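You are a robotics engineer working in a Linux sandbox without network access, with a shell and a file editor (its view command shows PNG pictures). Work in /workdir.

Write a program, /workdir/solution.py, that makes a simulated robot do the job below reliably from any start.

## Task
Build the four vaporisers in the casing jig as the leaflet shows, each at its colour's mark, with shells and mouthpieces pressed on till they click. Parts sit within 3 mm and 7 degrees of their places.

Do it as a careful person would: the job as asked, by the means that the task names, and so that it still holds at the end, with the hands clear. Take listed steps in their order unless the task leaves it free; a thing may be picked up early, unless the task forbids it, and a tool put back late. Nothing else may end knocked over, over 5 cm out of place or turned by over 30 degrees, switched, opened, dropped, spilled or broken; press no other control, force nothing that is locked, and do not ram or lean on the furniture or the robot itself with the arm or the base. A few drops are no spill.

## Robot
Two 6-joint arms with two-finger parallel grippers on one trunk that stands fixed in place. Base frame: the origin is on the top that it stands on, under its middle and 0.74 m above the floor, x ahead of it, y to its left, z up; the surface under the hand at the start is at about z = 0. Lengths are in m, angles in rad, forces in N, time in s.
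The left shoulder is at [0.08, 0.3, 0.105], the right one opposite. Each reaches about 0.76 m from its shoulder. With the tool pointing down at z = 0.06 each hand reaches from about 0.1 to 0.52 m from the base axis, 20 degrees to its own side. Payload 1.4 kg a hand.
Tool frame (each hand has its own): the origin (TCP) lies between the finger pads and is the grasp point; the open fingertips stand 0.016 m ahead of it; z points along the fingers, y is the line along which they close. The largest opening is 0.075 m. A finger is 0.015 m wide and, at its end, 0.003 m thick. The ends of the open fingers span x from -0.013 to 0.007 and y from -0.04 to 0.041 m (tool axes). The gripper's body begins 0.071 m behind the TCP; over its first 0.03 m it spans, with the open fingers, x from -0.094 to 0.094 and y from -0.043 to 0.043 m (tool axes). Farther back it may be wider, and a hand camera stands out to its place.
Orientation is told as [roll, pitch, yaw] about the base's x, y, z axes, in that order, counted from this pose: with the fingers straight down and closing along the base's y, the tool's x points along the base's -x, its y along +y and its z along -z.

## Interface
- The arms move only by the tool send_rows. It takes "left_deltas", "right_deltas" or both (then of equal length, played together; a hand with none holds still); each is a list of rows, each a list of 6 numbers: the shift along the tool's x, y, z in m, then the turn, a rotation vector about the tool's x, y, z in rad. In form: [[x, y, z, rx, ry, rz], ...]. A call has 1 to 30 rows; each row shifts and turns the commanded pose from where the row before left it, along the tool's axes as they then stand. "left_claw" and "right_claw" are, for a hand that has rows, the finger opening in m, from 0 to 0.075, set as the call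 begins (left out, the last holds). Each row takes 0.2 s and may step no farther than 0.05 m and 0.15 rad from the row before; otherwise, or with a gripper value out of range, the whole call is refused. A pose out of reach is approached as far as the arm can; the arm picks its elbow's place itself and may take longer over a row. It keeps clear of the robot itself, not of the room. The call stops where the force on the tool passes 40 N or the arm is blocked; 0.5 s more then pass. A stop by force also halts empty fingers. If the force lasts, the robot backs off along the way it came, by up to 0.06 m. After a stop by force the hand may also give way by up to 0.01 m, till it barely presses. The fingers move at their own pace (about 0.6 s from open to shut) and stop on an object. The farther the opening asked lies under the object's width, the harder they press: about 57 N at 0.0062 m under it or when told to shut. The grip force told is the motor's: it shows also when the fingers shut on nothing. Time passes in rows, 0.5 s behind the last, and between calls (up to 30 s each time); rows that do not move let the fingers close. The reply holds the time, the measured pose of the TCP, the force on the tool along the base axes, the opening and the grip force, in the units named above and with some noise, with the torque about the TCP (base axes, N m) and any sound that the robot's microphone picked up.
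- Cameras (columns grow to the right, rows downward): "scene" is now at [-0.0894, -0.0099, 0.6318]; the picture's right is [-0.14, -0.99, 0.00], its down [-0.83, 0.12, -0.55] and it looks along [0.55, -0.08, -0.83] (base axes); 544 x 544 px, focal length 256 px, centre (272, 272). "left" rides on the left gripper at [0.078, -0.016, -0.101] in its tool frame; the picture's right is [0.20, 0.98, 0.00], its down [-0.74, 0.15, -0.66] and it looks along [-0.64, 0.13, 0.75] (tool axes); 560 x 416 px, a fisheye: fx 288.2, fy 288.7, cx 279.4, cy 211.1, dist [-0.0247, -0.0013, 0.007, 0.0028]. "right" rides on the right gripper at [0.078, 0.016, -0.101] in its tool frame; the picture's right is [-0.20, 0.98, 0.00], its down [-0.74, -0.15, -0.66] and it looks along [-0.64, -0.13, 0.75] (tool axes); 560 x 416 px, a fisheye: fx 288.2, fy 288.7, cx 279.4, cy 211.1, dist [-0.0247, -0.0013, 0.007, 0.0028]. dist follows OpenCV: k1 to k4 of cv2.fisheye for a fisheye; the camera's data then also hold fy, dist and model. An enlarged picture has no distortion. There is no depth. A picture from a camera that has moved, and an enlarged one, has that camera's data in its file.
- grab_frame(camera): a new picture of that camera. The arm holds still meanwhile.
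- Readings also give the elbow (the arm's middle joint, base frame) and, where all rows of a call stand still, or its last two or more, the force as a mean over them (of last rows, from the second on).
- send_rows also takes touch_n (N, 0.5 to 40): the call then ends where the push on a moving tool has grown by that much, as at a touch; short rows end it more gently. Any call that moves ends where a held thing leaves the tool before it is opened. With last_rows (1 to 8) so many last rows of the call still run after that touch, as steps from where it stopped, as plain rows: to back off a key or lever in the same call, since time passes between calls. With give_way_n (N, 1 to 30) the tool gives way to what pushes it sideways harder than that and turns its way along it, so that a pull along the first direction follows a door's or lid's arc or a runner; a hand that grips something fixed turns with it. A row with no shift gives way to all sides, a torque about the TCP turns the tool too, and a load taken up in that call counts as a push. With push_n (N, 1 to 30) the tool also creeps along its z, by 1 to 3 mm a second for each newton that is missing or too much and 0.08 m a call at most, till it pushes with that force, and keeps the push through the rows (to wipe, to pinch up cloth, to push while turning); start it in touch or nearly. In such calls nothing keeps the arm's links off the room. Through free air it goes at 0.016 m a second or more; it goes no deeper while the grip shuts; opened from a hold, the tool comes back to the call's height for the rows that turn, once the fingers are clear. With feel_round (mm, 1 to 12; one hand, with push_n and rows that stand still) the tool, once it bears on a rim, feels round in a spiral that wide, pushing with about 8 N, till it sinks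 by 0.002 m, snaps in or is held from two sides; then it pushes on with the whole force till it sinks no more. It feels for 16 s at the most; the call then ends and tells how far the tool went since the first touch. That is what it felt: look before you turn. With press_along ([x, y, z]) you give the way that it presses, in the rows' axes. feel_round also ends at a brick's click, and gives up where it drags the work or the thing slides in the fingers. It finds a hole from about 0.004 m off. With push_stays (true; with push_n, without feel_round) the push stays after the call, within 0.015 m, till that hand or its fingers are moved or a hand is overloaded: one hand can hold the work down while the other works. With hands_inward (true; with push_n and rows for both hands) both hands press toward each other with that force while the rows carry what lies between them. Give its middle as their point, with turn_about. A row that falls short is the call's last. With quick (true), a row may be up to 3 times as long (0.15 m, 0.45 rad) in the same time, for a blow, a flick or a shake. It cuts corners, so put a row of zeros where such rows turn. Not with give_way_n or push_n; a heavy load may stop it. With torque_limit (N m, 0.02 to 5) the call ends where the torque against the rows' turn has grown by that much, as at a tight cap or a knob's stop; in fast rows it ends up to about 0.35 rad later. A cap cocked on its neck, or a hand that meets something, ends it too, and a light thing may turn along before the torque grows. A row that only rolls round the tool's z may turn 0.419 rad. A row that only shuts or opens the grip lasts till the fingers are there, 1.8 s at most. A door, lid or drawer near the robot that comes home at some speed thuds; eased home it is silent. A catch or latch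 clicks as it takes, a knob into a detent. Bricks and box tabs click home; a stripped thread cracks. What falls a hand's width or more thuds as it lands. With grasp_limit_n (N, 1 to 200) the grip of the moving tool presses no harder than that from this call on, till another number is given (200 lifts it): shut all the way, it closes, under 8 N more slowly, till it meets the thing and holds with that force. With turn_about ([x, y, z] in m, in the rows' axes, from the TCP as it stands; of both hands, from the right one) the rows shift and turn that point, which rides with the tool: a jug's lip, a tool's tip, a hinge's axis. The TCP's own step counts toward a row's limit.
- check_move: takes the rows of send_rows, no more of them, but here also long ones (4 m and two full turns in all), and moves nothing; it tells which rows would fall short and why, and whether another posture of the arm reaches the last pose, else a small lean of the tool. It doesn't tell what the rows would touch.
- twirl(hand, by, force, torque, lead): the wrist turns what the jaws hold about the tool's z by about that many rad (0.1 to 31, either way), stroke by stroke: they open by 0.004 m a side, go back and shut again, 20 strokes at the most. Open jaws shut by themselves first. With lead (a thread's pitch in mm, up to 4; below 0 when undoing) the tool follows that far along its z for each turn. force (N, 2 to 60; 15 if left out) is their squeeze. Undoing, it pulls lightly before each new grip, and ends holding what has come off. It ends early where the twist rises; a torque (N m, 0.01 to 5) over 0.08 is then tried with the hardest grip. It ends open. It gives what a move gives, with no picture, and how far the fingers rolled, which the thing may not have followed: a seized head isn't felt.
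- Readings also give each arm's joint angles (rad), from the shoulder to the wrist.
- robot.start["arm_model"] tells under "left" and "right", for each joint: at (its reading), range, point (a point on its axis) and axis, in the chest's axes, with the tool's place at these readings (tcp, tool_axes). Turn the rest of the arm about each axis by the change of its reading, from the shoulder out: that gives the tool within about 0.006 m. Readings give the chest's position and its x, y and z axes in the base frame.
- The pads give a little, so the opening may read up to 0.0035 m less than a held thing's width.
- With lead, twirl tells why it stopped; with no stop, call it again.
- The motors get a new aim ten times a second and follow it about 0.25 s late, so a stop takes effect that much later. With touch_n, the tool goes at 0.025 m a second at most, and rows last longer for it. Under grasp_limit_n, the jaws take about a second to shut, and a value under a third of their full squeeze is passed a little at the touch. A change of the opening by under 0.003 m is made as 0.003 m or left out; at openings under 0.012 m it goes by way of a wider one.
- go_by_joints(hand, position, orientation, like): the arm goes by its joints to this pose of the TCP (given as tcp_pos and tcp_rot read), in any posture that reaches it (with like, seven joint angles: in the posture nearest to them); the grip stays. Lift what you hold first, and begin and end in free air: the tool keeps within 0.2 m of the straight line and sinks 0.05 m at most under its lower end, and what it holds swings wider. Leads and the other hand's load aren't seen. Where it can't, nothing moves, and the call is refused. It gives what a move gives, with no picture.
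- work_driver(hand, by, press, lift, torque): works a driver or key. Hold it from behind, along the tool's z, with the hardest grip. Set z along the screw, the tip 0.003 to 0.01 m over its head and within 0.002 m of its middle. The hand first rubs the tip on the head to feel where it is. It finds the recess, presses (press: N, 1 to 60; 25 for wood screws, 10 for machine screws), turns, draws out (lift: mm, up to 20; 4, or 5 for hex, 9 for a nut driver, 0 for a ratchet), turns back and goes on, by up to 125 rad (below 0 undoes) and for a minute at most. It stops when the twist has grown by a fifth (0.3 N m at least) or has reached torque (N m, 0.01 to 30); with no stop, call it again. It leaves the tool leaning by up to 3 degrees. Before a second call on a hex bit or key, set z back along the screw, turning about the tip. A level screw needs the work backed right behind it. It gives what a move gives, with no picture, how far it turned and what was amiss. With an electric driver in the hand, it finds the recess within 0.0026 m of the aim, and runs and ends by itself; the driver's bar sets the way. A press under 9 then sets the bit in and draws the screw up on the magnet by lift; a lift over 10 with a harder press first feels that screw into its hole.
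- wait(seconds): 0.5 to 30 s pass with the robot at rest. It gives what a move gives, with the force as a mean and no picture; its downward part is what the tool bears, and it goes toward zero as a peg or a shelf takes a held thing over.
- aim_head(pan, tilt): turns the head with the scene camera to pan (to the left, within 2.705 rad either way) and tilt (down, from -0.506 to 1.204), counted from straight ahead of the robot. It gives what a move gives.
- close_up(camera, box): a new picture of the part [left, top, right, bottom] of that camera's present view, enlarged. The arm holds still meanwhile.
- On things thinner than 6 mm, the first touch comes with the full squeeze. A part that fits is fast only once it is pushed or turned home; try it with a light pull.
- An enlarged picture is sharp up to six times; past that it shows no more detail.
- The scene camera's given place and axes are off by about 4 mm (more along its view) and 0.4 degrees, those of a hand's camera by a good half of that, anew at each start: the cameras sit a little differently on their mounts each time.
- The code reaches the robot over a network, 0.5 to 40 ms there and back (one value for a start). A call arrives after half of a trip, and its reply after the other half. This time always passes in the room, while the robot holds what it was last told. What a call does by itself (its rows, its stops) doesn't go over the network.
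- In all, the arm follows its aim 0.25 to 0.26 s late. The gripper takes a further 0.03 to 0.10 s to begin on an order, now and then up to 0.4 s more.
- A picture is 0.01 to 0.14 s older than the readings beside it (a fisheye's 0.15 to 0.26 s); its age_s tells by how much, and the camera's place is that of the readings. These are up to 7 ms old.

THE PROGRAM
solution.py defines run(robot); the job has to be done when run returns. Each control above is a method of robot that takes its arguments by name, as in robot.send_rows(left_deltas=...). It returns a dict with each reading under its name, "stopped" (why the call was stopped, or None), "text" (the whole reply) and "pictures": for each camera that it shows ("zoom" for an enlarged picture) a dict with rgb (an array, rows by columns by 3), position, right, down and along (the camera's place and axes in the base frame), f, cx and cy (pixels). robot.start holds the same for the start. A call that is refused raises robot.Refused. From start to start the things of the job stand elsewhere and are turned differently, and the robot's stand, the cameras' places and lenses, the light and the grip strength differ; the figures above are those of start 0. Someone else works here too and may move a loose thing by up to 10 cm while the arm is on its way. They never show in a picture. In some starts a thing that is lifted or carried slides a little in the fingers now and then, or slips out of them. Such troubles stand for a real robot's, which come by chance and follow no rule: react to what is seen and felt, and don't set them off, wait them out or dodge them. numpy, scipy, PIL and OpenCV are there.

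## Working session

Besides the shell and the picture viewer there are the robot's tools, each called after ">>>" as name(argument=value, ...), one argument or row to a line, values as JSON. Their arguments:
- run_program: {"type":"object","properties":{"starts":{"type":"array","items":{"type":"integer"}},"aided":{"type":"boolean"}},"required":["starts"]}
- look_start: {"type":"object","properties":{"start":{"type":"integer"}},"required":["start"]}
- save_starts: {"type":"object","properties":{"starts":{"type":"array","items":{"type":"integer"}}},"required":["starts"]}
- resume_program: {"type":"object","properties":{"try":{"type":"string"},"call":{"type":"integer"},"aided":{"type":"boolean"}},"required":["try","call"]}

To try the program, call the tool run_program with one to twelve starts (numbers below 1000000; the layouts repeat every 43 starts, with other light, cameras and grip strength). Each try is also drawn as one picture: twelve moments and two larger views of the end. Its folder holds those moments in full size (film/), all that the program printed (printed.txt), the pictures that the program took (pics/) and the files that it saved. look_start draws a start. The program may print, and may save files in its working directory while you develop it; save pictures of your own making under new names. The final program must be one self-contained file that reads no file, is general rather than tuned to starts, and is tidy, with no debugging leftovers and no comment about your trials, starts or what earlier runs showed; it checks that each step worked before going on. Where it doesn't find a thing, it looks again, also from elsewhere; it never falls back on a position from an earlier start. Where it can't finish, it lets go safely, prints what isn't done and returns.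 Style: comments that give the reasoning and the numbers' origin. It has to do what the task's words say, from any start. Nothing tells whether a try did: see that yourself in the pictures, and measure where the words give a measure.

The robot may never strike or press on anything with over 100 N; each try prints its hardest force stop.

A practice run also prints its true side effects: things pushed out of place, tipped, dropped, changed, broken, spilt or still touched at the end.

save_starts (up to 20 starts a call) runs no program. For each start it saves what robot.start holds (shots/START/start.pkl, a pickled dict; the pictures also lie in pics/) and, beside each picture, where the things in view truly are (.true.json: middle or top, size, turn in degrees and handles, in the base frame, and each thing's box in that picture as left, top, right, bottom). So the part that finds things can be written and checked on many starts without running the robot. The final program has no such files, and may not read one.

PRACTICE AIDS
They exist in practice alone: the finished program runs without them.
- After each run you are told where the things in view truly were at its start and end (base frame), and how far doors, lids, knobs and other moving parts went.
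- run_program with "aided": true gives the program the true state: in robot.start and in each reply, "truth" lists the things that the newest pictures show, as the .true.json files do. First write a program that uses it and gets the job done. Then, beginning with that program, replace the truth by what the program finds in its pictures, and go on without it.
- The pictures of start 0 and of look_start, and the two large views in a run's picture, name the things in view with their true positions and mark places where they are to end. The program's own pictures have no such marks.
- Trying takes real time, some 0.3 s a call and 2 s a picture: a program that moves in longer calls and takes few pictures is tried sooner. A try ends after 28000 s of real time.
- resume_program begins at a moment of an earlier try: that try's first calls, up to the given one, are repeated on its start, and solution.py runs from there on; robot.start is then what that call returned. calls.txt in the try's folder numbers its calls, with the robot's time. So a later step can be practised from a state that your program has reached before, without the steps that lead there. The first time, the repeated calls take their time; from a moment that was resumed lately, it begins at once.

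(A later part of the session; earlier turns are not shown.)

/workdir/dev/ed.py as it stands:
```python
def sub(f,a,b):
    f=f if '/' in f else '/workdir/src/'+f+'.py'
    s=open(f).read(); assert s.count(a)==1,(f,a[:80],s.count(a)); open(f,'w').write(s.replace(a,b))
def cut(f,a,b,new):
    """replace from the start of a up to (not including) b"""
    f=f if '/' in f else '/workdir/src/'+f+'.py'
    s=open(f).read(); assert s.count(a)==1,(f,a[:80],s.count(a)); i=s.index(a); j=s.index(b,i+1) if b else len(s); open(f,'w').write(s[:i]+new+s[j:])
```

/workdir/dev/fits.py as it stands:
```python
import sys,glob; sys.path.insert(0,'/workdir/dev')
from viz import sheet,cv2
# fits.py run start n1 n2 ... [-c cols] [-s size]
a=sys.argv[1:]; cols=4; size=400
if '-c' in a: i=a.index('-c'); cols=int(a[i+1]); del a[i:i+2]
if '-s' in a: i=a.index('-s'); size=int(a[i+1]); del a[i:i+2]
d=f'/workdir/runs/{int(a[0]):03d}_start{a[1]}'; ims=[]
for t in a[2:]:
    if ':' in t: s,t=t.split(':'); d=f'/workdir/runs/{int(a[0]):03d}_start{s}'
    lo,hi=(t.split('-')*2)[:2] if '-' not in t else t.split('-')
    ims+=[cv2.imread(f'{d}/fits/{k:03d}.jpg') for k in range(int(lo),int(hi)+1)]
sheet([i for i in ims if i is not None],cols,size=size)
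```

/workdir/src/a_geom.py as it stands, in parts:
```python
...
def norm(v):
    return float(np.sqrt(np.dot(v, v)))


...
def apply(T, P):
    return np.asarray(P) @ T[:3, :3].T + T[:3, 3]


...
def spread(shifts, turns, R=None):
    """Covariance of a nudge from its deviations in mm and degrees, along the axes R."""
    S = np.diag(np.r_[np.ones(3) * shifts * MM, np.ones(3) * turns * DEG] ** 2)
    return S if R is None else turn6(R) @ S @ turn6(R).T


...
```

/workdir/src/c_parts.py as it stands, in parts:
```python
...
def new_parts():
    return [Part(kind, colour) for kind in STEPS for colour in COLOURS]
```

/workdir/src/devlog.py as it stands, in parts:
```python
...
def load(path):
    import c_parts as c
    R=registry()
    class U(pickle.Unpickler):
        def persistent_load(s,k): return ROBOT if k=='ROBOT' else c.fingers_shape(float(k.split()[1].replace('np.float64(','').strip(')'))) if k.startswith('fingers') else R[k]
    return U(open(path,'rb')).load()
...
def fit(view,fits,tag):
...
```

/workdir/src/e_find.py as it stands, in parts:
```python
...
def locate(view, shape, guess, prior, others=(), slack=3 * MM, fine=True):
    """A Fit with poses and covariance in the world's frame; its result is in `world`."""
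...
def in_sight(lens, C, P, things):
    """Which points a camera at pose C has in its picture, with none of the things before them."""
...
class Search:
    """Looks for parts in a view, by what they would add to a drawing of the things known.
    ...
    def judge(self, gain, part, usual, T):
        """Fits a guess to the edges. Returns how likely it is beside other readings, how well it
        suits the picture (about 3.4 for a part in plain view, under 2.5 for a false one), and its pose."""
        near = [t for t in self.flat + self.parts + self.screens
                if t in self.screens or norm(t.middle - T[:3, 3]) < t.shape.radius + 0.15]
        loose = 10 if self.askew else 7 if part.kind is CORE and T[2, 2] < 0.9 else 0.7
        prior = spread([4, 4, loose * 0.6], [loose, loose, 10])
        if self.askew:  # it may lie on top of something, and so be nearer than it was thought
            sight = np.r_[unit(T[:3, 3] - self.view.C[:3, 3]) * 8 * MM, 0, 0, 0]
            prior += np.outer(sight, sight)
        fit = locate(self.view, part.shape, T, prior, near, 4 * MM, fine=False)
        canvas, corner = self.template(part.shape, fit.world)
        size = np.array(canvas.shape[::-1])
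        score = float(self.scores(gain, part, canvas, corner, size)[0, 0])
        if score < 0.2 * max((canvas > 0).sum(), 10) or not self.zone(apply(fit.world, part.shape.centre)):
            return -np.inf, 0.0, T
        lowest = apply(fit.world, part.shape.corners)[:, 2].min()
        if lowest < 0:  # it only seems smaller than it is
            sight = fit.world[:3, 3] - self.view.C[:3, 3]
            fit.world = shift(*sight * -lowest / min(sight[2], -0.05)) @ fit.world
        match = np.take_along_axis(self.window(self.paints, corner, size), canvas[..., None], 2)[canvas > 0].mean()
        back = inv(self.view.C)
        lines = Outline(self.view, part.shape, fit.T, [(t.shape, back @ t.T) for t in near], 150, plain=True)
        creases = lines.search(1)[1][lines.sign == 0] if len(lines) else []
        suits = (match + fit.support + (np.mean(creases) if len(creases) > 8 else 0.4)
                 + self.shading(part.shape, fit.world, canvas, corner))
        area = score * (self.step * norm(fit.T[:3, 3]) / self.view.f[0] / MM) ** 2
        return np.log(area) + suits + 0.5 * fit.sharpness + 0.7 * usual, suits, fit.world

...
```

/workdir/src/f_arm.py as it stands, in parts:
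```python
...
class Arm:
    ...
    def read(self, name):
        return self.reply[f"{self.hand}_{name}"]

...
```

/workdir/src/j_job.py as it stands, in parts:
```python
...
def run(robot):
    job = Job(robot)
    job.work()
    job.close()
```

View /tmp/m.png

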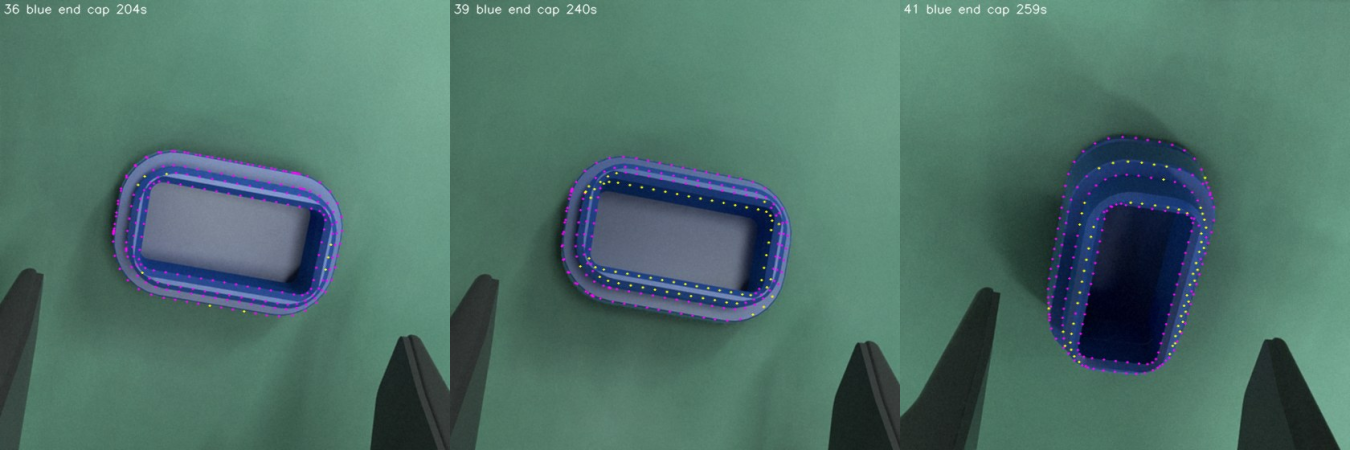

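```bash
cd /workdir; cat dev/exp_body.py dev/body.py; tail -5 runs/017_start0/dev.txt | cut -c1-600; tail -3 runs/017_start0/calls.txt | cut -c1-300
```

```text
from j_job import *
import pickle,time
def run(robot):
    job=Job(robot); job.unfold(); rng=np.random.default_rng(dev.start_number())
    arm=job.arms[dev.start_number()%2]; other=job.arms[1-dev.start_number()%2]
    r=robot.close_up(camera=arm.hand,box=[100,100,300,300]); print(sorted(r)); print(r['text'][:700])
    space=Space(arm,other,[]); out=[]; t0=time.time()
    start=joints_for(arm.read_foot,arm.aim)
    while time.time()-t0<200:
        Q=rng.uniform(LOWEST,HIGHEST,(3000,6)); T=link_frames(arm.read_foot,Q)[-1]; P=T[:,:3,3]
        ok=(P[:,2]>0.01)&(P[:,2]<0.25)&(P[:,0]>-0.08)&(T[:,2,2]<0.1)
        Q=Q[ok]; room,floor=space.rooms(Q,0.04); Q=Q[(room<0.01)&(room>-0.04)&(floor>0)]
        for q in Q[:10]:
            path=np.linspace(start,q,200); rr=space.room(path,0.04)
            # dense rows only where my model is within 70 mm
            s=np.r_[np.linspace(0,0.5,9)[1:],np.linspace(0.5,1,23)[1:]]
            W=start+s[:,None]*(q-start); poses=[arm.aim,*link_frames(arm.read_foot,W)[-1]]
            rows=[[float(x) for x in (*D[:3,3],*rotvec(D[:3,:3]))] for D in (inv(A)@B for A,B in zip(poses,poses[1:]))]
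            try: text=robot.check_move(**{arm.hand+'_deltas':rows})['text']
            except robot.Refused as e: text='REFUSED '+str(e)
            out.append((arm.hand,W,text))
    pickle.dump(out,open('body.pkl','wb')); print(len(out))
import sys,pickle,re,collections; sys.path[:0]=['/workdir/dev','/workdir/src']
from g_plan import *
D=pickle.load(open('../runs/017_start0/body.pkl','rb'))+pickle.load(open('../runs/017_start1/body.pkl','rb'))
class A: pass
def arm_(side):
    a=A(); a.foot=shift(.06,.3*side,.105); a.side=side; return a
good=[];bad=[]
for h,W,t in D:
    side=1 if h=='left' else -1; m=re.search(r'\(row (\d+): ([a-zA-Z \']+)',t)
    if t.startswith('REF'): continue
    k=int(m.group(1))-1 if m else 30
    good+=[(side,q) for q in W[max(k-4,0):k]]
    if m: bad.append((side,W[k],m.group(2),W[k-1]))
def parts(side,Q):
    a=arm_(side);o=arm_(-side); B=arm_balls(a,Q,hand_balls(0.04,side)); n=len(LINK_BALLS)
    def d(X,Y):
        M=cdist(X[:,:3],Y[:,:3])-X[:,3:]-Y[:,3]; return M.min(),*np.unravel_index(M.argmin(),M.shape)
    return dict(pole=d(B,POLE_BALLS),foot=d(B[n-3:],foot_balls(a)),upper=d(B[n-3:],B[:3]),other=d(B,np.vstack([foot_balls(o),arm_balls(o,PARKED,BODY_BALLS)]))),B
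if __name__=='__main__':
    rows=collections.defaultdict(list)
    for side,q,why,q0 in bad:
        p,B=parts(side,q); k=min(p,key=lambda k:p[k][0]); rows[k,why[-9:]].append(p[k][0]*1e3)
        if p[k][0]>0.03 and k=='pole' and len(rows[k,why[-9:]])%6==0: print(k,p[k],B[p[k][1]].round(3)*[1,side,1,1])
    for k,v in rows.items(): print(k,len(v),np.percentile(v,[0,10,50,90,97,100]).round())
    rows=collections.defaultdict(list)
    for side,q in good:
        p,B=parts(side,q)
        for k in p: rows[k].append(p[k][0]*1e3)
    for k,v in rows.items(): print('good',k,len(v),np.percentile(v,[0,1,5,10,30]).round())
   0    4    #1 fingers sup 0.85 n 354
   3    9    #2 fingers sup 0.84 n 356
483 23.9 s check_move
484 23.9 s check_move
485 23.9 s check_move
```

```bash
cd /workdir; f(){ awk -v a=$2 -v b=$3 '$1>=a && $1<=b' runs/018_start$1/dev.txt | grep -vE "sink|CK|support|rack|leaflet|lid " | cut -c1-200 | head -${4:-30}; echo; }; f 3 509 537; f 3 635 660; f 3 719 750; f 1 695 770 45
```

```text
 509  852    jig (-0.1 0.1 0.0)mm (0.0 0.0 0.0)deg sd (0.1 0.1 0.3)mm (0.2 0.2 0.0)deg
 509  852    #77 built sup 0.99 n 344 sup 0.81 n 204
 509  852    built (-0.2 -0.2 0.6)mm (0.0 0.1 0.6)deg mark 0.33 [('padded core', [0.303, -0.178, 0.049], 0, -90.0), ('padded core', [0.303, -0.241, 0.049], 0, -90.0)]
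 509  854 MOVE core right cost 3.6 width 32 height 63 lean 66 via tilt 0 at [ 385. -500.]
 515  861    facing 0.17 -0.14
 515  861    #78 core sup 0.81 n 273
 515  861    sharp 0.63 surprise 1.2 (-0.3 0.4 0.8)mm (3.8 -1.2 2.3)deg
 519  865    closing (0.5 -0.0 0.2)mm (-0.0 0.3 0.1)deg [-0.2  0.2 -1.5]
 520  866    width 30.1 of 31.6 53.9 [-0.3  -0.02  0.02]
 521  870    still 0.72 0.54 64 moved 0.74 0.55 66 (-0.0 -0.1 0.1)mm (-0.5 0.1 0.0)deg
 521  870    in hand (0.6 -0.1 0.2)mm (-0.9 -0.5 -0.7)deg step (0.6 -0.1 0.2)mm (-0.9 -0.5 -0.7)deg sharp 0.54
 521  870    #79 held sup 0.72 n 264
 521  871    carry 14 rows, top 126
 526  879    still 0.62 0.47 55 moved 0.69 0.52 61 (-0.0 -0.2 0.4)mm (-0.6 1.2 0.3)deg
 526  879    in hand (0.8 -0.1 -0.2)mm (-0.3 0.1 -0.6)deg step (0.3 -0.0 -0.4)mm (0.6 0.6 0.2)deg sharp 0.47
 526  879    #80 held sup 0.62 n 267
 534  893    facing -0.00 -0.34
 534  893    #81 core sup 0.44 n 272
 534  893    sharp 0.33 surprise 1.4 (3.0 -1.1 -0.2)mm (-0.4 -0.2 3.0)deg
 534  896    #82 scene; missing ['core']
 534  896    #83 scene; missing ['core']
 534  896 TROUBLE the core is not where it was seen

 635 1057    #98 scene; missing ['top seal']
 635 1066 MOVE yellow shell right cost 2.4 width 38 height 60 lean 48 via tilt 0 at [325.  -5.]
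 651 1081    #99 yellow shell sup 0.95 n 281
 651 1081    sharp 0.87 surprise 1.2 (0.5 2.6 -0.1)mm (0.4 -0.2 0.1)deg
 653 1084    closing (-0.2 -0.6 0.2)mm (0.0 -0.1 -0.1)deg [ 0.4  0.  -0.1]
 654 1085    width 36.7 of 38.0 53.4 [0.23 0.25 1.46]
 656 1090    still 0.73 0.55 60 moved 0.96 0.88 116 (-1.9 -10.8 4.7)mm (9.0 -2.2 -1.5)deg
 656 1090    in hand (0.0 0.0 0.0)mm (0.0 0.0 0.0)deg step (5.1 -0.7 9.2)mm (0.8 8.7 -0.2)deg sharp 0.88
 656 1090    #100 held sup 0.96 n 214
 656 1092 REPLAN yellow shell right cost 2.0 width 38 height 0 lean 39 via tilt 0 at [325.  -5.]
 656 1092    carry 27 rows, top 132

 719 1201    jig (0.1 0.1 0.0)mm (0.0 0.0 -0.0)deg sd (0.0 0.2 0.3)mm (0.1 0.2 0.0)deg
 719 1202    #108 built sup 1.00 n 342 sup 0.86 n 259
 719 1202    built (0.5 -0.2 -1.1)mm (0.2 -0.5 -0.3)deg mark 0.00 [('yellow shell', [0.303, -0.179, 0.053], 0, -90.0)]
 719 1209 MOVE red shell left cost 2.6 width 38 height 60 lean 48 via tilt 0 at [145. -50.]
 735 1223    #109 red shell sup 0.96 n 275
 735 1223    sharp 0.89 surprise 1.7 (1.4 -1.6 -0.8)mm (0.9 -0.5 0.4)deg
 738 1227    closing (0.2 0.4 -0.5)mm (-0.0 -0.3 0.2)deg [-3.5  3.1  2. ]
 740 1229    width 36.7 of 38.0 53.8 [-0.26  1.03  1.75]
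 741 1234    still 0.65 0.49 56 moved 0.60 0.49 54 (-0.3 0.1 1.4)mm (-0.1 0.0 0.1)deg
 741 1234    in hand (-0.0 -0.3 -1.0)mm (0.0 -0.3 0.5)deg step (-0.0 -0.3 -1.0)mm (0.0 -0.3 0.5)deg sharp 0.49
 741 1234    #110 held sup 0.65 n 245
 741 1234    carry 18 rows, top 181
 747 1244    still 0.61 0.47 48 moved 0.96 0.79 102 (1.0 -11.9 4.5)mm (9.8 1.4 1.8)deg
 747 1244    in hand (0.0 0.0 0.0)mm (0.0 0.0 0.0)deg step (6.5 -0.4 10.6)mm (-0.3 9.9 0.7)deg sharp 0.79
 747 1244    #111 held sup 0.96 n 218
 747 1246 REPLAN red shell left cost 2.0 width 38 height 0 lean 39 via tilt 0 at [295.  55.]
 747 1247    carry 27 rows, top 173

 695 1216    jig (0.4 -0.2 0.1)mm (-0.0 0.0 -0.0)deg sd (0.1 0.3 0.3)mm (0.1 0.2 0.0)deg
 695 1216    #99 built sup 0.97 n 286 sup 0.77 n 298
 695 1216    built (0.5 -0.6 -1.3)mm (0.0 -1.1 1.1)deg mark 0.00 []
 695 1219 MOVE red shell right cost 2.9 width 38 height 60 lean 42 via tilt 0 at [190. 115.]
 703 1228    #100 red shell sup 0.92 n 257
 703 1228    sharp 0.84 surprise 1.3 (0.9 2.7 -0.2)mm (-0.2 -0.6 -0.2)deg
 705 1230    closing (0.0 -0.2 0.3)mm (-0.1 0.1 0.1)deg [ 0.9 -0.9  1.2]
 707 1233    width 37.0 of 38.0 51.3 [-0.67 -0.36  0.71]
 708 1237    in hand (1.6 -1.0 3.2)mm (0.8 3.0 0.0)deg step (1.6 -1.0 3.2)mm (0.8 3.0 0.0)deg sharp 0.86
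 708 1237    #101 held sup 0.98 n 217
 708 1238    carry 18 rows, top 248
 714 1249    in hand (1.9 -1.0 4.1)mm (0.7 3.5 0.0)deg step (0.2 -0.0 0.9)mm (-0.2 0.5 0.0)deg sharp 0.82
 714 1249    #102 held sup 1.00 n 138
 722 1262    #103 red shell sup 0.51 n 254
 722 1262    sharp 0.39 surprise 3.2 (-2.0 -2.1 -2.4)mm (1.3 -2.2 0.1)deg
 722 1264    #104 scene; missing ['red shell']
 722 1265    #105 scene; missing ['red shell']
 722 1265 TROUBLE the red shell is not where it was seen
 730 1280 found red shell [186. 111.  37.] tilt 0 
 730 1280    #106 scene; missing ['red shell']
 737 1292    #107 scene; missing ['red shell']
 741 1298    #108 scene; missing ['red shell']
 747 1306    #109 scene; missing ['red shell']
 753 1314    #110 scene; missing ['red shell']
 755 1318    #111 scene; missing ['red shell']
 755 1318 TROUBLE no shell that is still needed can be found
 762 1333 found red shell [186. 111.  37.] tilt 0 
 762 1334    #112 scene; missing ['red shell']
 768 1343 found red shell [185. 112.  37.] tilt 1 
 768 1343    #113 scene; missing []
 768 1344 MOVE red shell left cost 0.6 width 24 height 48 lean 12 final
```

```bash
cd /workdir; export OMP_NUM_THREADS=1; python3 dev/fits.py 018 3 81 82 85 86 1:103 1:104 1:107-111 1:113 -c 4 -s 400
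```

```text
(no output)
```

View /tmp/m.png

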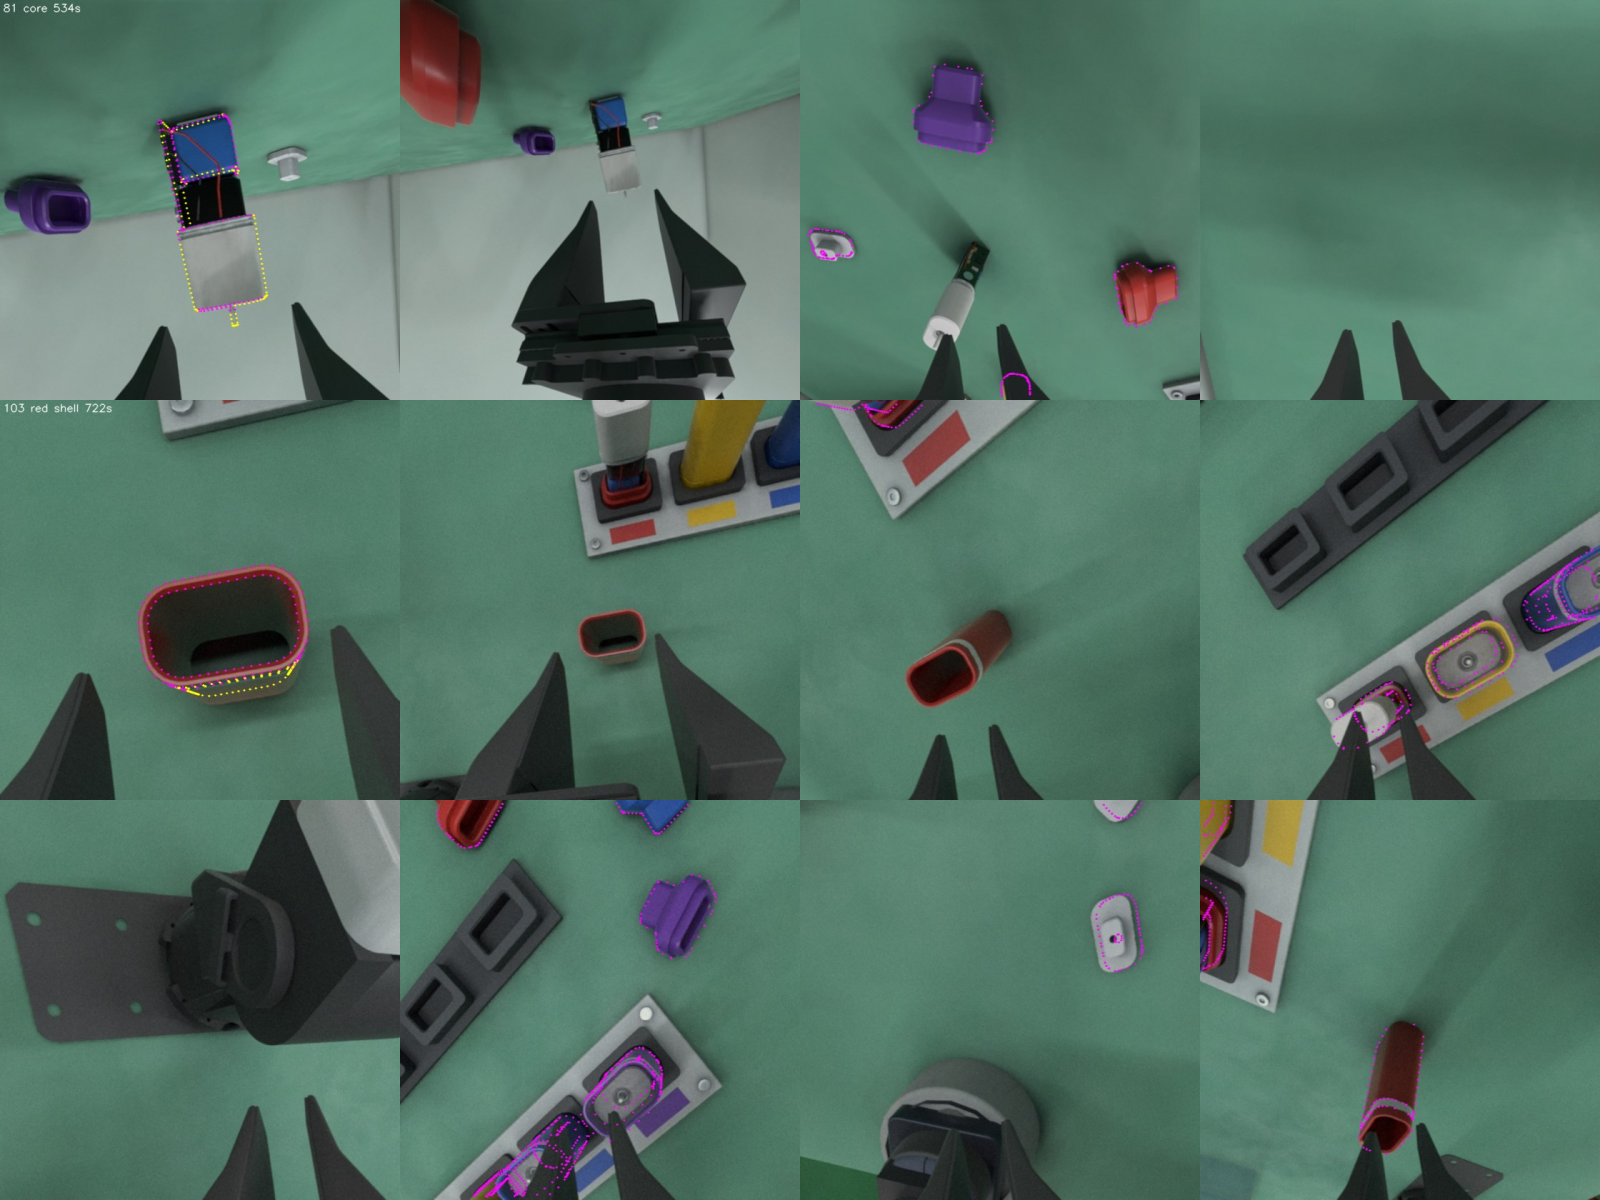

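```bash
cd /workdir; export OMP_NUM_THREADS=1 OPENBLAS_NUM_THREADS=1; cat > dev/handsearch.py <<'E'
"""how Search does on scouting views: each known loose part in view is taken out and sought"""
import sys,re,glob,copy; sys.path[:0]=['/workdir/src','/workdir/dev']
import devlog as dev
from j_job import *
np.set_printoptions(precision=2,suppress=True,linewidth=200)
EXTRA={('018_start1',107):('red shell',113),('018_start3',85):('core',89)}
def cases(runs):
    for d in sorted(glob.glob(f'/workdir/runs/{runs}')):
        job=None
        for n in re.findall(r'#(\d+) scene',open(d+'/dev.txt').read()):
            rec=dev.load(d+'/fits/%03d.pkl'%int(n)); view=rec[1]
            if view.C[2,3]>0.55 or len(rec[2])<20: continue
            job=job or dev.load(sorted(glob.glob(d+'/ck*.pkl'))[-1])[0]
            parts,screens=rec[2],rec[3]; key=(d.split('/')[-1],int(n))
            if key in EXTRA:
                later=dev.load(d+'/fits/%03d.pkl'%EXTRA[key][1])[2]
                for p,q in zip(parts,later):
                    if p.T is None and q.T is not None: p.T=q.T
            for p in parts:
                if p.T is None or (abs(apply(inv(job.jig.T),p.middle)[:2])<(0.11,0.008)).all(): continue
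                others=[q for q in parts if q.T is not None and q is not p]
                if in_sight(view,view.C,apply(p.T,p.shape.corners),others+screens).mean()>0.9: yield key,job,view,p,others,screens
if __name__=='__main__':
    ok=0;n=0
    for key,job,view,p,others,screens in cases(sys.argv[1]):
        T=p.T; mid=p.middle; S=Search(view,job.furniture[:3]+job.base[1:],screens,job.zone,norm(mid-view.C[:3,3]))
        log=[]; j=S.judge
        def judge(*a):
            r=j(*a); log.append((r[0],r[1],r[2],getattr(S,'last',None))); return r
        S.judge=judge; p.T=None; S.run([p],others)
        near=[l for l in log if norm(apply(l[2],p.shape.centre)-mid)<0.03]; b=max(near,key=lambda l:l[0],default=None)
        good=p.T is not None and norm(p.middle-mid)<0.012 and abs(p.T[2,2]-T[2,2])<0.3; n+=1; ok+=good
        if not good or b[1]<2.7: print(key,p.name,'t%.0f'%np.degrees(np.arccos(T[2,2])),'d%.2f'%norm(mid-view.C[:3,3]),'OK' if good else 'MISS' if p.T is None else 'WRONG',b and ('suits %.2f'%b[1],b[3],((apply(b[2],p.shape.centre)-mid)*1e3).round(),'t%.0f'%np.degrees(np.arccos(b[2][2,2]))))
        p.T=T
    print(ok,n)
E
python3 - <<'E'
import sys; sys.path.insert(0,'/workdir/dev')
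from ed import *
sub('e_find','''        area = score * (self.step''','''        self.last = np.round([match, fit.support, np.mean(creases) if len(creases) > 8 else 0.4, suits], 2)  # DEV
        area = score * (self.step''')
E
time python3 dev/handsearch.py '018_start*'
```

```text
('018_start1', 107) red shell t1 d0.26 MISS ('suits 2.37', array([0.55, 0.57, 0.47, 2.37]), array([ 2., -1.,  0.]), 't1')
('018_start1', 111) top seal t1 d0.25 OK ('suits 2.54', array([0.97, 1.  , 0.31, 2.54]), array([-1.,  2., -0.]), 't1')
('018_start1', 113) red shell t1 d0.25 OK ('suits 2.47', array([0.69, 0.68, 0.48, 2.47]), array([0., 0., 0.]), 't1')
('018_start3', 19) core t0 d0.21 OK ('suits 2.63', array([0.91, 0.65, 0.32, 2.63]), array([ 0., -0.,  0.]), 't1')
('018_start3', 19) top seal t1 d0.23 OK ('suits 2.60', array([0.98, 1.  , 0.34, 2.6 ]), array([-0.,  0., -0.]), 't0')
('018_start3', 23) core t0 d0.28 OK ('suits 2.59', array([0.84, 0.61, 0.34, 2.59]), array([-1.,  1.,  0.]), 't0')
('018_start3', 85) core t0 d0.27 MISS ('suits 2.02', array([0.78, 0.76, 0.34, 2.02]), array([1., 1., 0.]), 't1')
('018_start3', 89) core t0 d0.27 OK ('suits 2.61', array([0.83, 0.86, 0.34, 2.61]), array([0., 0., 0.]), 't0')
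('018_start3', 89) purple mouthpiece t111 d0.26 OK ('suits 2.64', array([0.84, 0.96, 0.3 , 2.64]), array([-1., -0.,  0.]), 't109')
('018_start3', 90) yellow mouthpiece t0 d0.29 OK ('suits 2.47', array([0.88, 1.  , 0.39, 2.47]), array([ 0., -1., -0.]), 't0')
('018_start3', 159) yellow mouthpiece t0 d0.29 OK ('suits 2.69', array([0.87, 1.  , 0.37, 2.69]), array([-1.,  0.,  0.]), 't0')
('018_start3', 190) yellow mouthpiece t0 d0.27 OK ('suits 2.67', array([0.87, 1.  , 0.35, 2.67]), array([-1., -0., -0.]), 't0')
37 39
real	0m19.264s
user	0m18.188s
sys	0m0.585s
```

```bash
cd /workdir; export OMP_NUM_THREADS=1 OPENBLAS_NUM_THREADS=1; cat > /tmp/t.py <<'E'
import sys; sys.path[:0]=['/workdir/src','/workdir/dev']
from handsearch import *
def run(job,view,screens,known,sought,dist):
    S=Search(view,job.furniture[:3]+job.base[1:],screens,job.zone,dist); log=[]; j=S.judge
    def judge(*a):
        r=j(*a)
        if r[1]>1.5: log.append((r[0],r[1],r[2],S.last,a[1]))
        return r[0],0,r[2]
    S.judge=judge; S.run(sought,known); return log
def fine(job,view,screens,known,l):
    f=locate(view,l[4].shape,l[2],spread(2,2),[t for t in known+job.furniture[:3] if norm(t.middle-l[2][:3,3])<0.2]+screens,2*MM)
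    return '%s suits %.2f m %.2f s %.2f | fine %.2f %.2f ev %.0f'%(l[4].name[-6:],l[1],l[3][0],l[3][1],f.support,f.sharpness,f.evidence)
if sys.argv[1]=='t':
  for key,job,view,p,others,screens in cases('018_start*'):
    T=p.T; mid=p.middle; p.T=None
    log=[l for l in run(job,view,screens,others,[p],norm(mid-view.C[:3,3])) if norm(apply(l[2],p.shape.centre)-mid)<0.03]; p.T=T
    l=max(log,key=lambda l:l[0])
    if l[1]<2.9: print('TRUE',key[1],fine(job,view,screens,others,l))
else:
  for d in sorted(glob.glob('/workdir/runs/018_start*')):
    job=dev.load(sorted(glob.glob(d+'/ck*.pkl'))[-1])[0]
    for n in re.findall(r'#(\d+) scene',open(d+'/dev.txt').read()):
        rec=dev.load(d+'/fits/%03d.pkl'%int(n)); view=rec[1]
        if len(rec[2])<20: continue
        known=[p for p in rec[2] if p.T is not None]
        log=run(job,view,rec[3],known,new_parts(),0.75 if view.C[2,3]>.55 else .25)
        for l in sorted(log,key=lambda l:-l[1])[:1]:
            if l[1]>1.85: print('EXTRA',d[-1],n,'scene' if view.C[2,3]>.55 else 'hand',(l[2][:3,3]*1e3).round(),fine(job,view,rec[3],known,l))
E
(python3 /tmp/t.py t > /tmp/p1.txt &); time python3 /tmp/t.py f; cat /tmp/p1.txt
```

```text
EXTRA 0 3 scene [ 80. -12.  17.] nd cap suits 2.00 m 0.52 s 0.74 | fine 0.83 0.50 ev 28
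EXTRA 1 3 scene [405. 150.   0.] core suits 2.05 m 0.81 s 0.57 | fine 0.77 0.50 ev 66
EXTRA 1 18 hand [402. 152.   0.] core suits 2.31 m 0.86 s 0.74 | fine 0.85 0.63 ev 74
EXTRA 1 106 scene [186. 111.   0.]  shell suits 2.63 m 0.78 s 0.70 | fine 0.88 0.72 ev 121
EXTRA 1 107 hand [187. 111.   0.]  shell suits 2.37 m 0.55 s 0.57 | fine 0.82 0.58 ev 85
EXTRA 1 112 scene [186. 111.   0.]  shell suits 2.64 m 0.78 s 0.70 | fine 0.88 0.72 ev 123
EXTRA 1 183 scene [ 356. -212.   16.] hpiece suits 2.95 m 0.83 s 0.94 | fine 0.87 0.63 ev 63
EXTRA 3 3 scene [71. 81.  0.] nd cap suits 2.22 m 0.52 s 0.79 | fine 0.72 0.48 ev 31
EXTRA 3 84 scene [ 389. -502.    0.] core suits 2.48 m 0.88 s 0.78 | fine 0.74 0.51 ev 65
EXTRA 3 85 hand [ 388. -502.    0.] core suits 2.02 m 0.78 s 0.76 | fine 0.78 0.56 ev 60
EXTRA 3 179 hand [ 132. -382.    0.] p seal suits 2.43 m 0.93 s 1.00 | fine 0.92 0.80 ev 54
EXTRA 3 190 hand [ 310. -235.   14.] core suits 1.86 m 0.69 s 0.55 | fine 0.48 0.26 ev 3
EXTRA 3 193 hand [ 131. -382.    0.] p seal suits 2.34 m 0.95 s 1.00 | fine 0.93 0.82 ev 60
EXTRA 3 195 scene [-40.  21.  10.] p seal suits 1.89 m 0.83 s 0.92 | fine 0.80 0.56 ev 5
TRUE 18 nd cap suits 2.84 m 0.83 s 0.92 | fine 0.89 0.63 ev 44
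TRUE 18 core suits 2.84 m 0.87 s 0.81 | fine 0.78 0.52 ev 61
TRUE 18 nd cap suits 2.79 m 0.78 s 0.95 | fine 0.94 0.64 ev 44
TRUE 18  shell suits 2.89 m 0.80 s 0.70 | fine 0.92 0.77 ev 137
TRUE 20 nd cap suits 2.82 m 0.84 s 0.93 | fine 0.88 0.68 ev 52
TRUE 20 core suits 2.76 m 0.89 s 0.87 | fine 0.86 0.66 ev 95
TRUE 107  shell suits 2.37 m 0.55 s 0.57 | fine 0.82 0.58 ev 85
TRUE 111 p seal suits 2.54 m 0.97 s 1.00 | fine 0.93 0.79 ev 66
TRUE 113  shell suits 2.47 m 0.69 s 0.68 | fine 0.96 0.72 ev 124
TRUE 184 hpiece suits 2.73 m 0.81 s 0.91 | fine 0.82 0.50 ev 45
TRUE 18 nd cap suits 2.74 m 0.68 s 1.00 | fine 0.89 0.71 ev 53
TRUE 19 nd cap suits 2.86 m 0.89 s 1.00 | fine 0.96 0.75 ev 58
TRUE 19 core suits 2.63 m 0.91 s 0.65 | fine 0.68 0.47 ev 42
TRUE 19 p seal suits 2.60 m 0.98 s 1.00 | fine 0.92 0.81 ev 68
TRUE 19 hpiece suits 2.79 m 0.85 s 0.91 | fine 0.80 0.59 ev 57
TRUE 23 nd cap suits 2.71 m 0.76 s 0.94 | fine 0.88 0.69 ev 54
TRUE 23 core suits 2.59 m 0.84 s 0.61 | fine 0.76 0.51 ev 55
TRUE 85 core suits 2.02 m 0.78 s 0.76 | fine 0.78 0.56 ev 60
TRUE 85 p seal suits 2.89 m 0.93 s 0.83 | fine 0.82 0.67 ev 54
TRUE 85 hpiece suits 2.82 m 0.82 s 0.85 | fine 0.86 0.62 ev 60
TRUE 85 hpiece suits 2.74 m 0.86 s 0.96 | fine 0.86 0.74 ev 80
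TRUE 89 core suits 2.61 m 0.83 s 0.86 | fine 0.86 0.62 ev 86
TRUE 89 hpiece suits 2.64 m 0.84 s 0.96 | fine 0.89 0.66 ev 83
TRUE 90 hpiece suits 2.47 m 0.88 s 1.00 | fine 0.92 0.81 ev 69
TRUE 155 hpiece suits 2.87 m 0.87 s 0.94 | fine 0.93 0.67 ev 68
TRUE 159 hpiece suits 2.69 m 0.87 s 1.00 | fine 0.90 0.71 ev 52
TRUE 176 hpiece suits 2.82 m 0.88 s 1.00 | fine 0.92 0.76 ev 63
TRUE 184 hpiece suits 2.86 m 0.90 s 0.94 | fine 0.94 0.76 ev 74
TRUE 184 hpiece suits 2.87 m 0.86 s 0.95 | fine 0.90 0.71 ev 68
TRUE 190 hpiece suits 2.67 m 0.87 s 1.00 | fine 0.91 0.72 ev 53
real	1m51.962s
user	1m50.832s
sys	0m0.890s
```

```bash
cd /workdir; f(){ awk -v a=$2 -v b=$3 '$1>=a && $1<=b' runs/018_start$1/dev.txt | grep -vE "sink|CK|support|rack|leaflet|lid |press" | cut -c1-200 | head -${4:-30}; echo; }; f 1 1290 1320; f 1 1090 1122; f 2 172 215;  f 2 517 555; f 2 696 718; grep -E " ! " runs/018_start2/dev.txt | grep -v snap | cut -c1-250
```

```text
1297 2326    #179 purple mouthpiece sup 0.91 n 241
1297 2326    sharp 0.81 surprise 1.0 (-0.3 1.4 -0.7)mm (0.3 0.0 -0.2)deg
1297 2330 MOVE purple mouthpiece right cost 4.2 width 38 height 9 lean 60 via tilt 24 at [ 265. -282.]
1307 2344    #180 purple mouthpiece sup 0.42 n 217
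1307 2344    sharp 0.32 surprise 1.0 (0.5 -0.4 -1.0)mm (-0.1 -0.4 0.2)deg
1307 2346    #181 scene; missing ['purple mouthpiece']
1307 2347    #182 scene; missing ['purple mouthpiece']
1307 2347 TROUBLE the purple mouthpiece is not where it was seen
1314 2360    doubt red mouthpiece 0.57 68 (1.0 0.8 -1.2)mm (-0.3 2.1 -0.9)deg
1314 2360    doubt yellow mouthpiece 0.59 74 (1.4 0.2 -1.3)mm (-0.3 0.3 0.1)deg
1314 2361 found purple mouthpiece [ 356. -227.   10.] tilt 111 
1314 2361    #183 scene; missing ['purple mouthpiece']
1318 2366 found purple mouthpiece [ 353. -227.   10.] tilt 111 
1318 2366    #184 scene; missing []
1318 2374 MOVE purple mouthpiece right cost 4.0 width 38 height 9 lean 72 via tilt 24 at [ 441. -269.]

1094 1967    ! right hand out of reach, approached as far as the arm can: row 5 (row 5: the arm would meet the robot's body; short by 0.007 m and 0.0 rad)
1095 1968    ! right hand out of reach, approached as far as the arm can: row 1 (row 1: the arm would meet the robot's body; short by 0.007 m and 0.035 rad)
1095 1969    #154 yellow mouthpiece sup 0.94 n 206
1095 1969    sharp 0.84 surprise 1.4 (-1.1 1.7 -0.7)mm (0.4 0.5 0.2)deg
1095 1983 MOVE yellow mouthpiece left cost 0.4 width 10 height 26 lean 12 final
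1119 2007    #155 yellow mouthpiece sup 0.00 n 228
1119 2007    sharp 0.00 surprise 0.0 (0.0 0.0 -0.0)mm (0.0 -0.0 0.0)deg
1119 2009 found yellow mouthpiece [105. 127.  16.] tilt 0 
1119 2009    #156 scene; missing []
1119 2011    #157 yellow mouthpiece sup 0.93 n 229
1119 2011    sharp 0.80 surprise 1.4 (-0.6 -1.3 -1.1)mm (-0.2 0.0 -0.3)deg
1119 2023 MOVE yellow mouthpiece left cost 0.5 width 10 height 26 lean 12 final

 179  333    #33 red end cap sup 0.96 n 218
 179  333    sharp 0.85 surprise 1.5 (-2.0 2.7 0.0)mm (0.1 0.3 1.1)deg
 181  335    closing (-0.1 -0.3 -0.3)mm (0.2 -0.0 -0.1)deg [-1.1  0.  -0.7]
 182  337    width 22.5 of 24.0 58.0 [-0.1   0.28  0.29]
 184  341    in hand (-0.9 0.2 -0.6)mm (-0.3 0.6 -0.0)deg step (-0.9 0.2 -0.6)mm (-0.3 0.6 -0.0)deg sharp 0.84
 184  341    #34 held sup 0.94 n 195
 184  341    carry 26 rows, top 160
 190  351    ! stopped in row 25 (left hand): the held thing left the tool; the commanded pose is now the measured one
 190  351 TROUBLE the red end cap slipped out of the left hand
 198  373    jig (-0.6 -0.1 0.4)mm (0.1 0.0 0.0)deg sd (0.1 0.2 0.4)mm (0.2 0.2 0.1)deg
 198  373    #35 built sup 0.97 n 340 sup 0.31 n 212
 198  373    built (-0.1 0.8 0.2)mm (-0.1 0.0 -1.0)deg mark 0.00 [('red end cap', [0.309, 0.146, 0.021], 0, 84.0)]
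 198  374    #36 on its way sup 0.43 n 236
 198  374    at (-6.6 5.1 4.1)mm (-4.1 -3.4 -6.8)deg
 201  379    jig (0.2 -0.2 0.2)mm (0.1 0.0 -0.0)deg sd (0.1 0.2 0.4)mm (0.2 0.2 0.1)deg
 201  380    #37 built sup 0.96 n 353 sup 0.39 n 214
 201  380    built (0.2 0.2 0.4)mm (-0.2 -0.0 -1.0)deg mark 0.00 [('red end cap', [0.309, 0.146, 0.021], 0, 84.0)]
 201  381    #38 on its way sup 0.45 n 236
 201  381    at (-1.0 -0.2 5.1)mm (7.7 0.4 -0.4)deg
 201  381 found red end cap [317. 150.  15.] tilt 0 
 201  381    #39 scene; missing []
 201  383 MOVE red end cap left cost 1.5 width 20 height 14 lean 18 final
 208  394    #40 red end cap sup 0.94 n 218
 208  394    sharp 0.83 surprise 3.2 (-2.3 -5.6 1.8)mm (0.4 -0.2 -1.3)deg
 211  397    closing (0.1 -0.1 -0.2)mm (0.0 -0.2 -0.2)deg [-0.7  0.3  0.6]
 212  398    width 22.3 of 19.5 58.0 [-0.16  0.08  1.44]
 213  402    in hand (0.1 0.5 -1.5)mm (-0.4 0.4 0.0)deg step (0.1 0.5 -1.5)mm (-0.4 0.4 0.0)deg sharp 0.89
 213  403    #41 held sup 0.97 n 196
 213  403    carry 2 rows, top 57
 214  407    jig (-0.2 -0.2 -0.2)mm (-0.1 -0.0 -0.1)deg sd (0.1 0.3 0.2)mm (0.1 0.2 0.0)deg

 517  947    #80 blue shell sup 0.87 n 275
 517  947    sharp 0.80 surprise 2.3 (3.6 1.6 -1.0)mm (-0.2 0.2 -0.2)deg
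 517  956 MOVE blue shell right cost 0.5 width 24 height 48 lean 12 final
 542  986    #81 blue shell sup 0.83 n 298
 542  986    sharp 0.64 surprise 3.1 (-2.1 1.1 -1.2)mm (-0.2 -0.4 -0.8)deg
 545  989    closing (-0.4 0.7 0.3)mm (-0.1 -0.1 -0.0)deg [-0.7 -2.3 -0.9]
 546  990    width 22.7 of 24.0 58.0 [-0.65 -0.79  0.09]
 547  995    in hand (-0.4 0.2 -1.0)mm (-0.6 -0.1 -0.2)deg step (-0.4 0.2 -1.0)mm (-0.6 -0.1 -0.2)deg sharp 0.79
 547  995    #82 held sup 0.94 n 262
 547  995    carry 11 rows, top 261
 549  998    ! heard: thud
 549  998    ! stopped in row 6 (right hand): the held thing left the tool; the commanded pose is now the measured one
 549  998 TROUBLE the blue shell slipped out of the right hand
 553 1010 found blue shell [227.  48.  12.] tilt 90 
 553 1010    #83 scene; missing []
 553 1019 MOVE blue shell left cost 2.8 width 38 height 60 lean 48 via tilt 0 at [ 100. -110.]

 699 1277    ! right hand out of reach, approached as far as the arm can: row 2 (row 2: the arm would meet the other arm; short by 0.007 m and 0.0 rad)
 700 1279    #98 yellow shell sup 0.99 n 282
 700 1279    sharp 0.87 surprise 1.1 (1.9 1.4 -0.2)mm (0.3 0.1 -1.7)deg
 700 1286 MOVE yellow shell left cost 2.7 width 38 height 60 lean 66 via tilt 0 at [190.  40.]
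 711 1299 TROUBLE no free way for the right arm
 716 1312    #99 scene; missing []
 716 1318 MOVE yellow shell left cost 4.2 width 38 height 66 lean 72 via tilt 0 at [325. 250.]

 190  351    ! stopped in row 25 (left hand): the held thing left the tool; the commanded pose is now the measured one
 463  837    ! stopped in row 3 (left hand): the force on the tool passed its limit at 40 N (the readings are from after the stop); the commanded pose is now the measured one
 516  944    ! left hand out of reach, approached as far as the arm can: row 2 (row 2: the arm would meet the robot's body; short by 0.003 m and 0.0 rad)
 549  998    ! heard: thud
 549  998    ! stopped in row 6 (right hand): the held thing left the tool; the commanded pose is now the measured one
 690 1262    ! right hand out of reach, approached as far as the arm can: row 2 (row 2: the arm would meet the robot's body; short by 0.008 m and 0.0 rad)
 691 1264    ! right hand out of reach, approached as far as the arm can: row 1 (row 1: the arm would meet the robot's body; short by 0.004 m and 0.0 rad)
 692 1265    ! right hand out of reach, approached as far as the arm can: row 1 (row 1: the arm would meet the robot's body; short by 0.008 m and 0.0 rad)
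 693 1268    ! right hand out of reach, approached as far as the arm can: row 1 (row 1: the arm would meet the robot's body; short by 0.009 m and 0.0 rad)
 694 1270    ! right hand out of reach, approached as far as the arm can: row 1 (row 1: the arm would meet the robot's body; short by 0.009 m and 0.0 rad)
 699 1277    ! right hand out of reach, approached as far as the arm can: row 2 (row 2: the arm would meet the other arm; short by 0.007 m and 0.0 rad)
 871 1616    ! right hand out of reach, approached as far as the arm can: row 1 (row 1: the arm would meet the robot's body; short by 0.006 m and 0.0 rad)
 872 1618    ! right hand out of reach, approached as far as the arm can: row 1 (row 1: the arm would meet the robot's body; short by 0.01 m and 0.0 rad)
 874 1621    ! right hand out of reach, approached as far as the arm can: row 1 (row 1: the arm would meet the robot's body; short by 0.011 m and 0.0 rad)
 875 1624    ! right hand out of reach, approached as far as the arm can: row 1 (row 1: the arm would meet the robot's body; short by 0.011 m and 0.0 rad)
1474 2715    ! stopped in row 1 (left hand): the force on the tool passed its limit at 40 N (the readings are from after the stop); the commanded pose is now the measured one
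```

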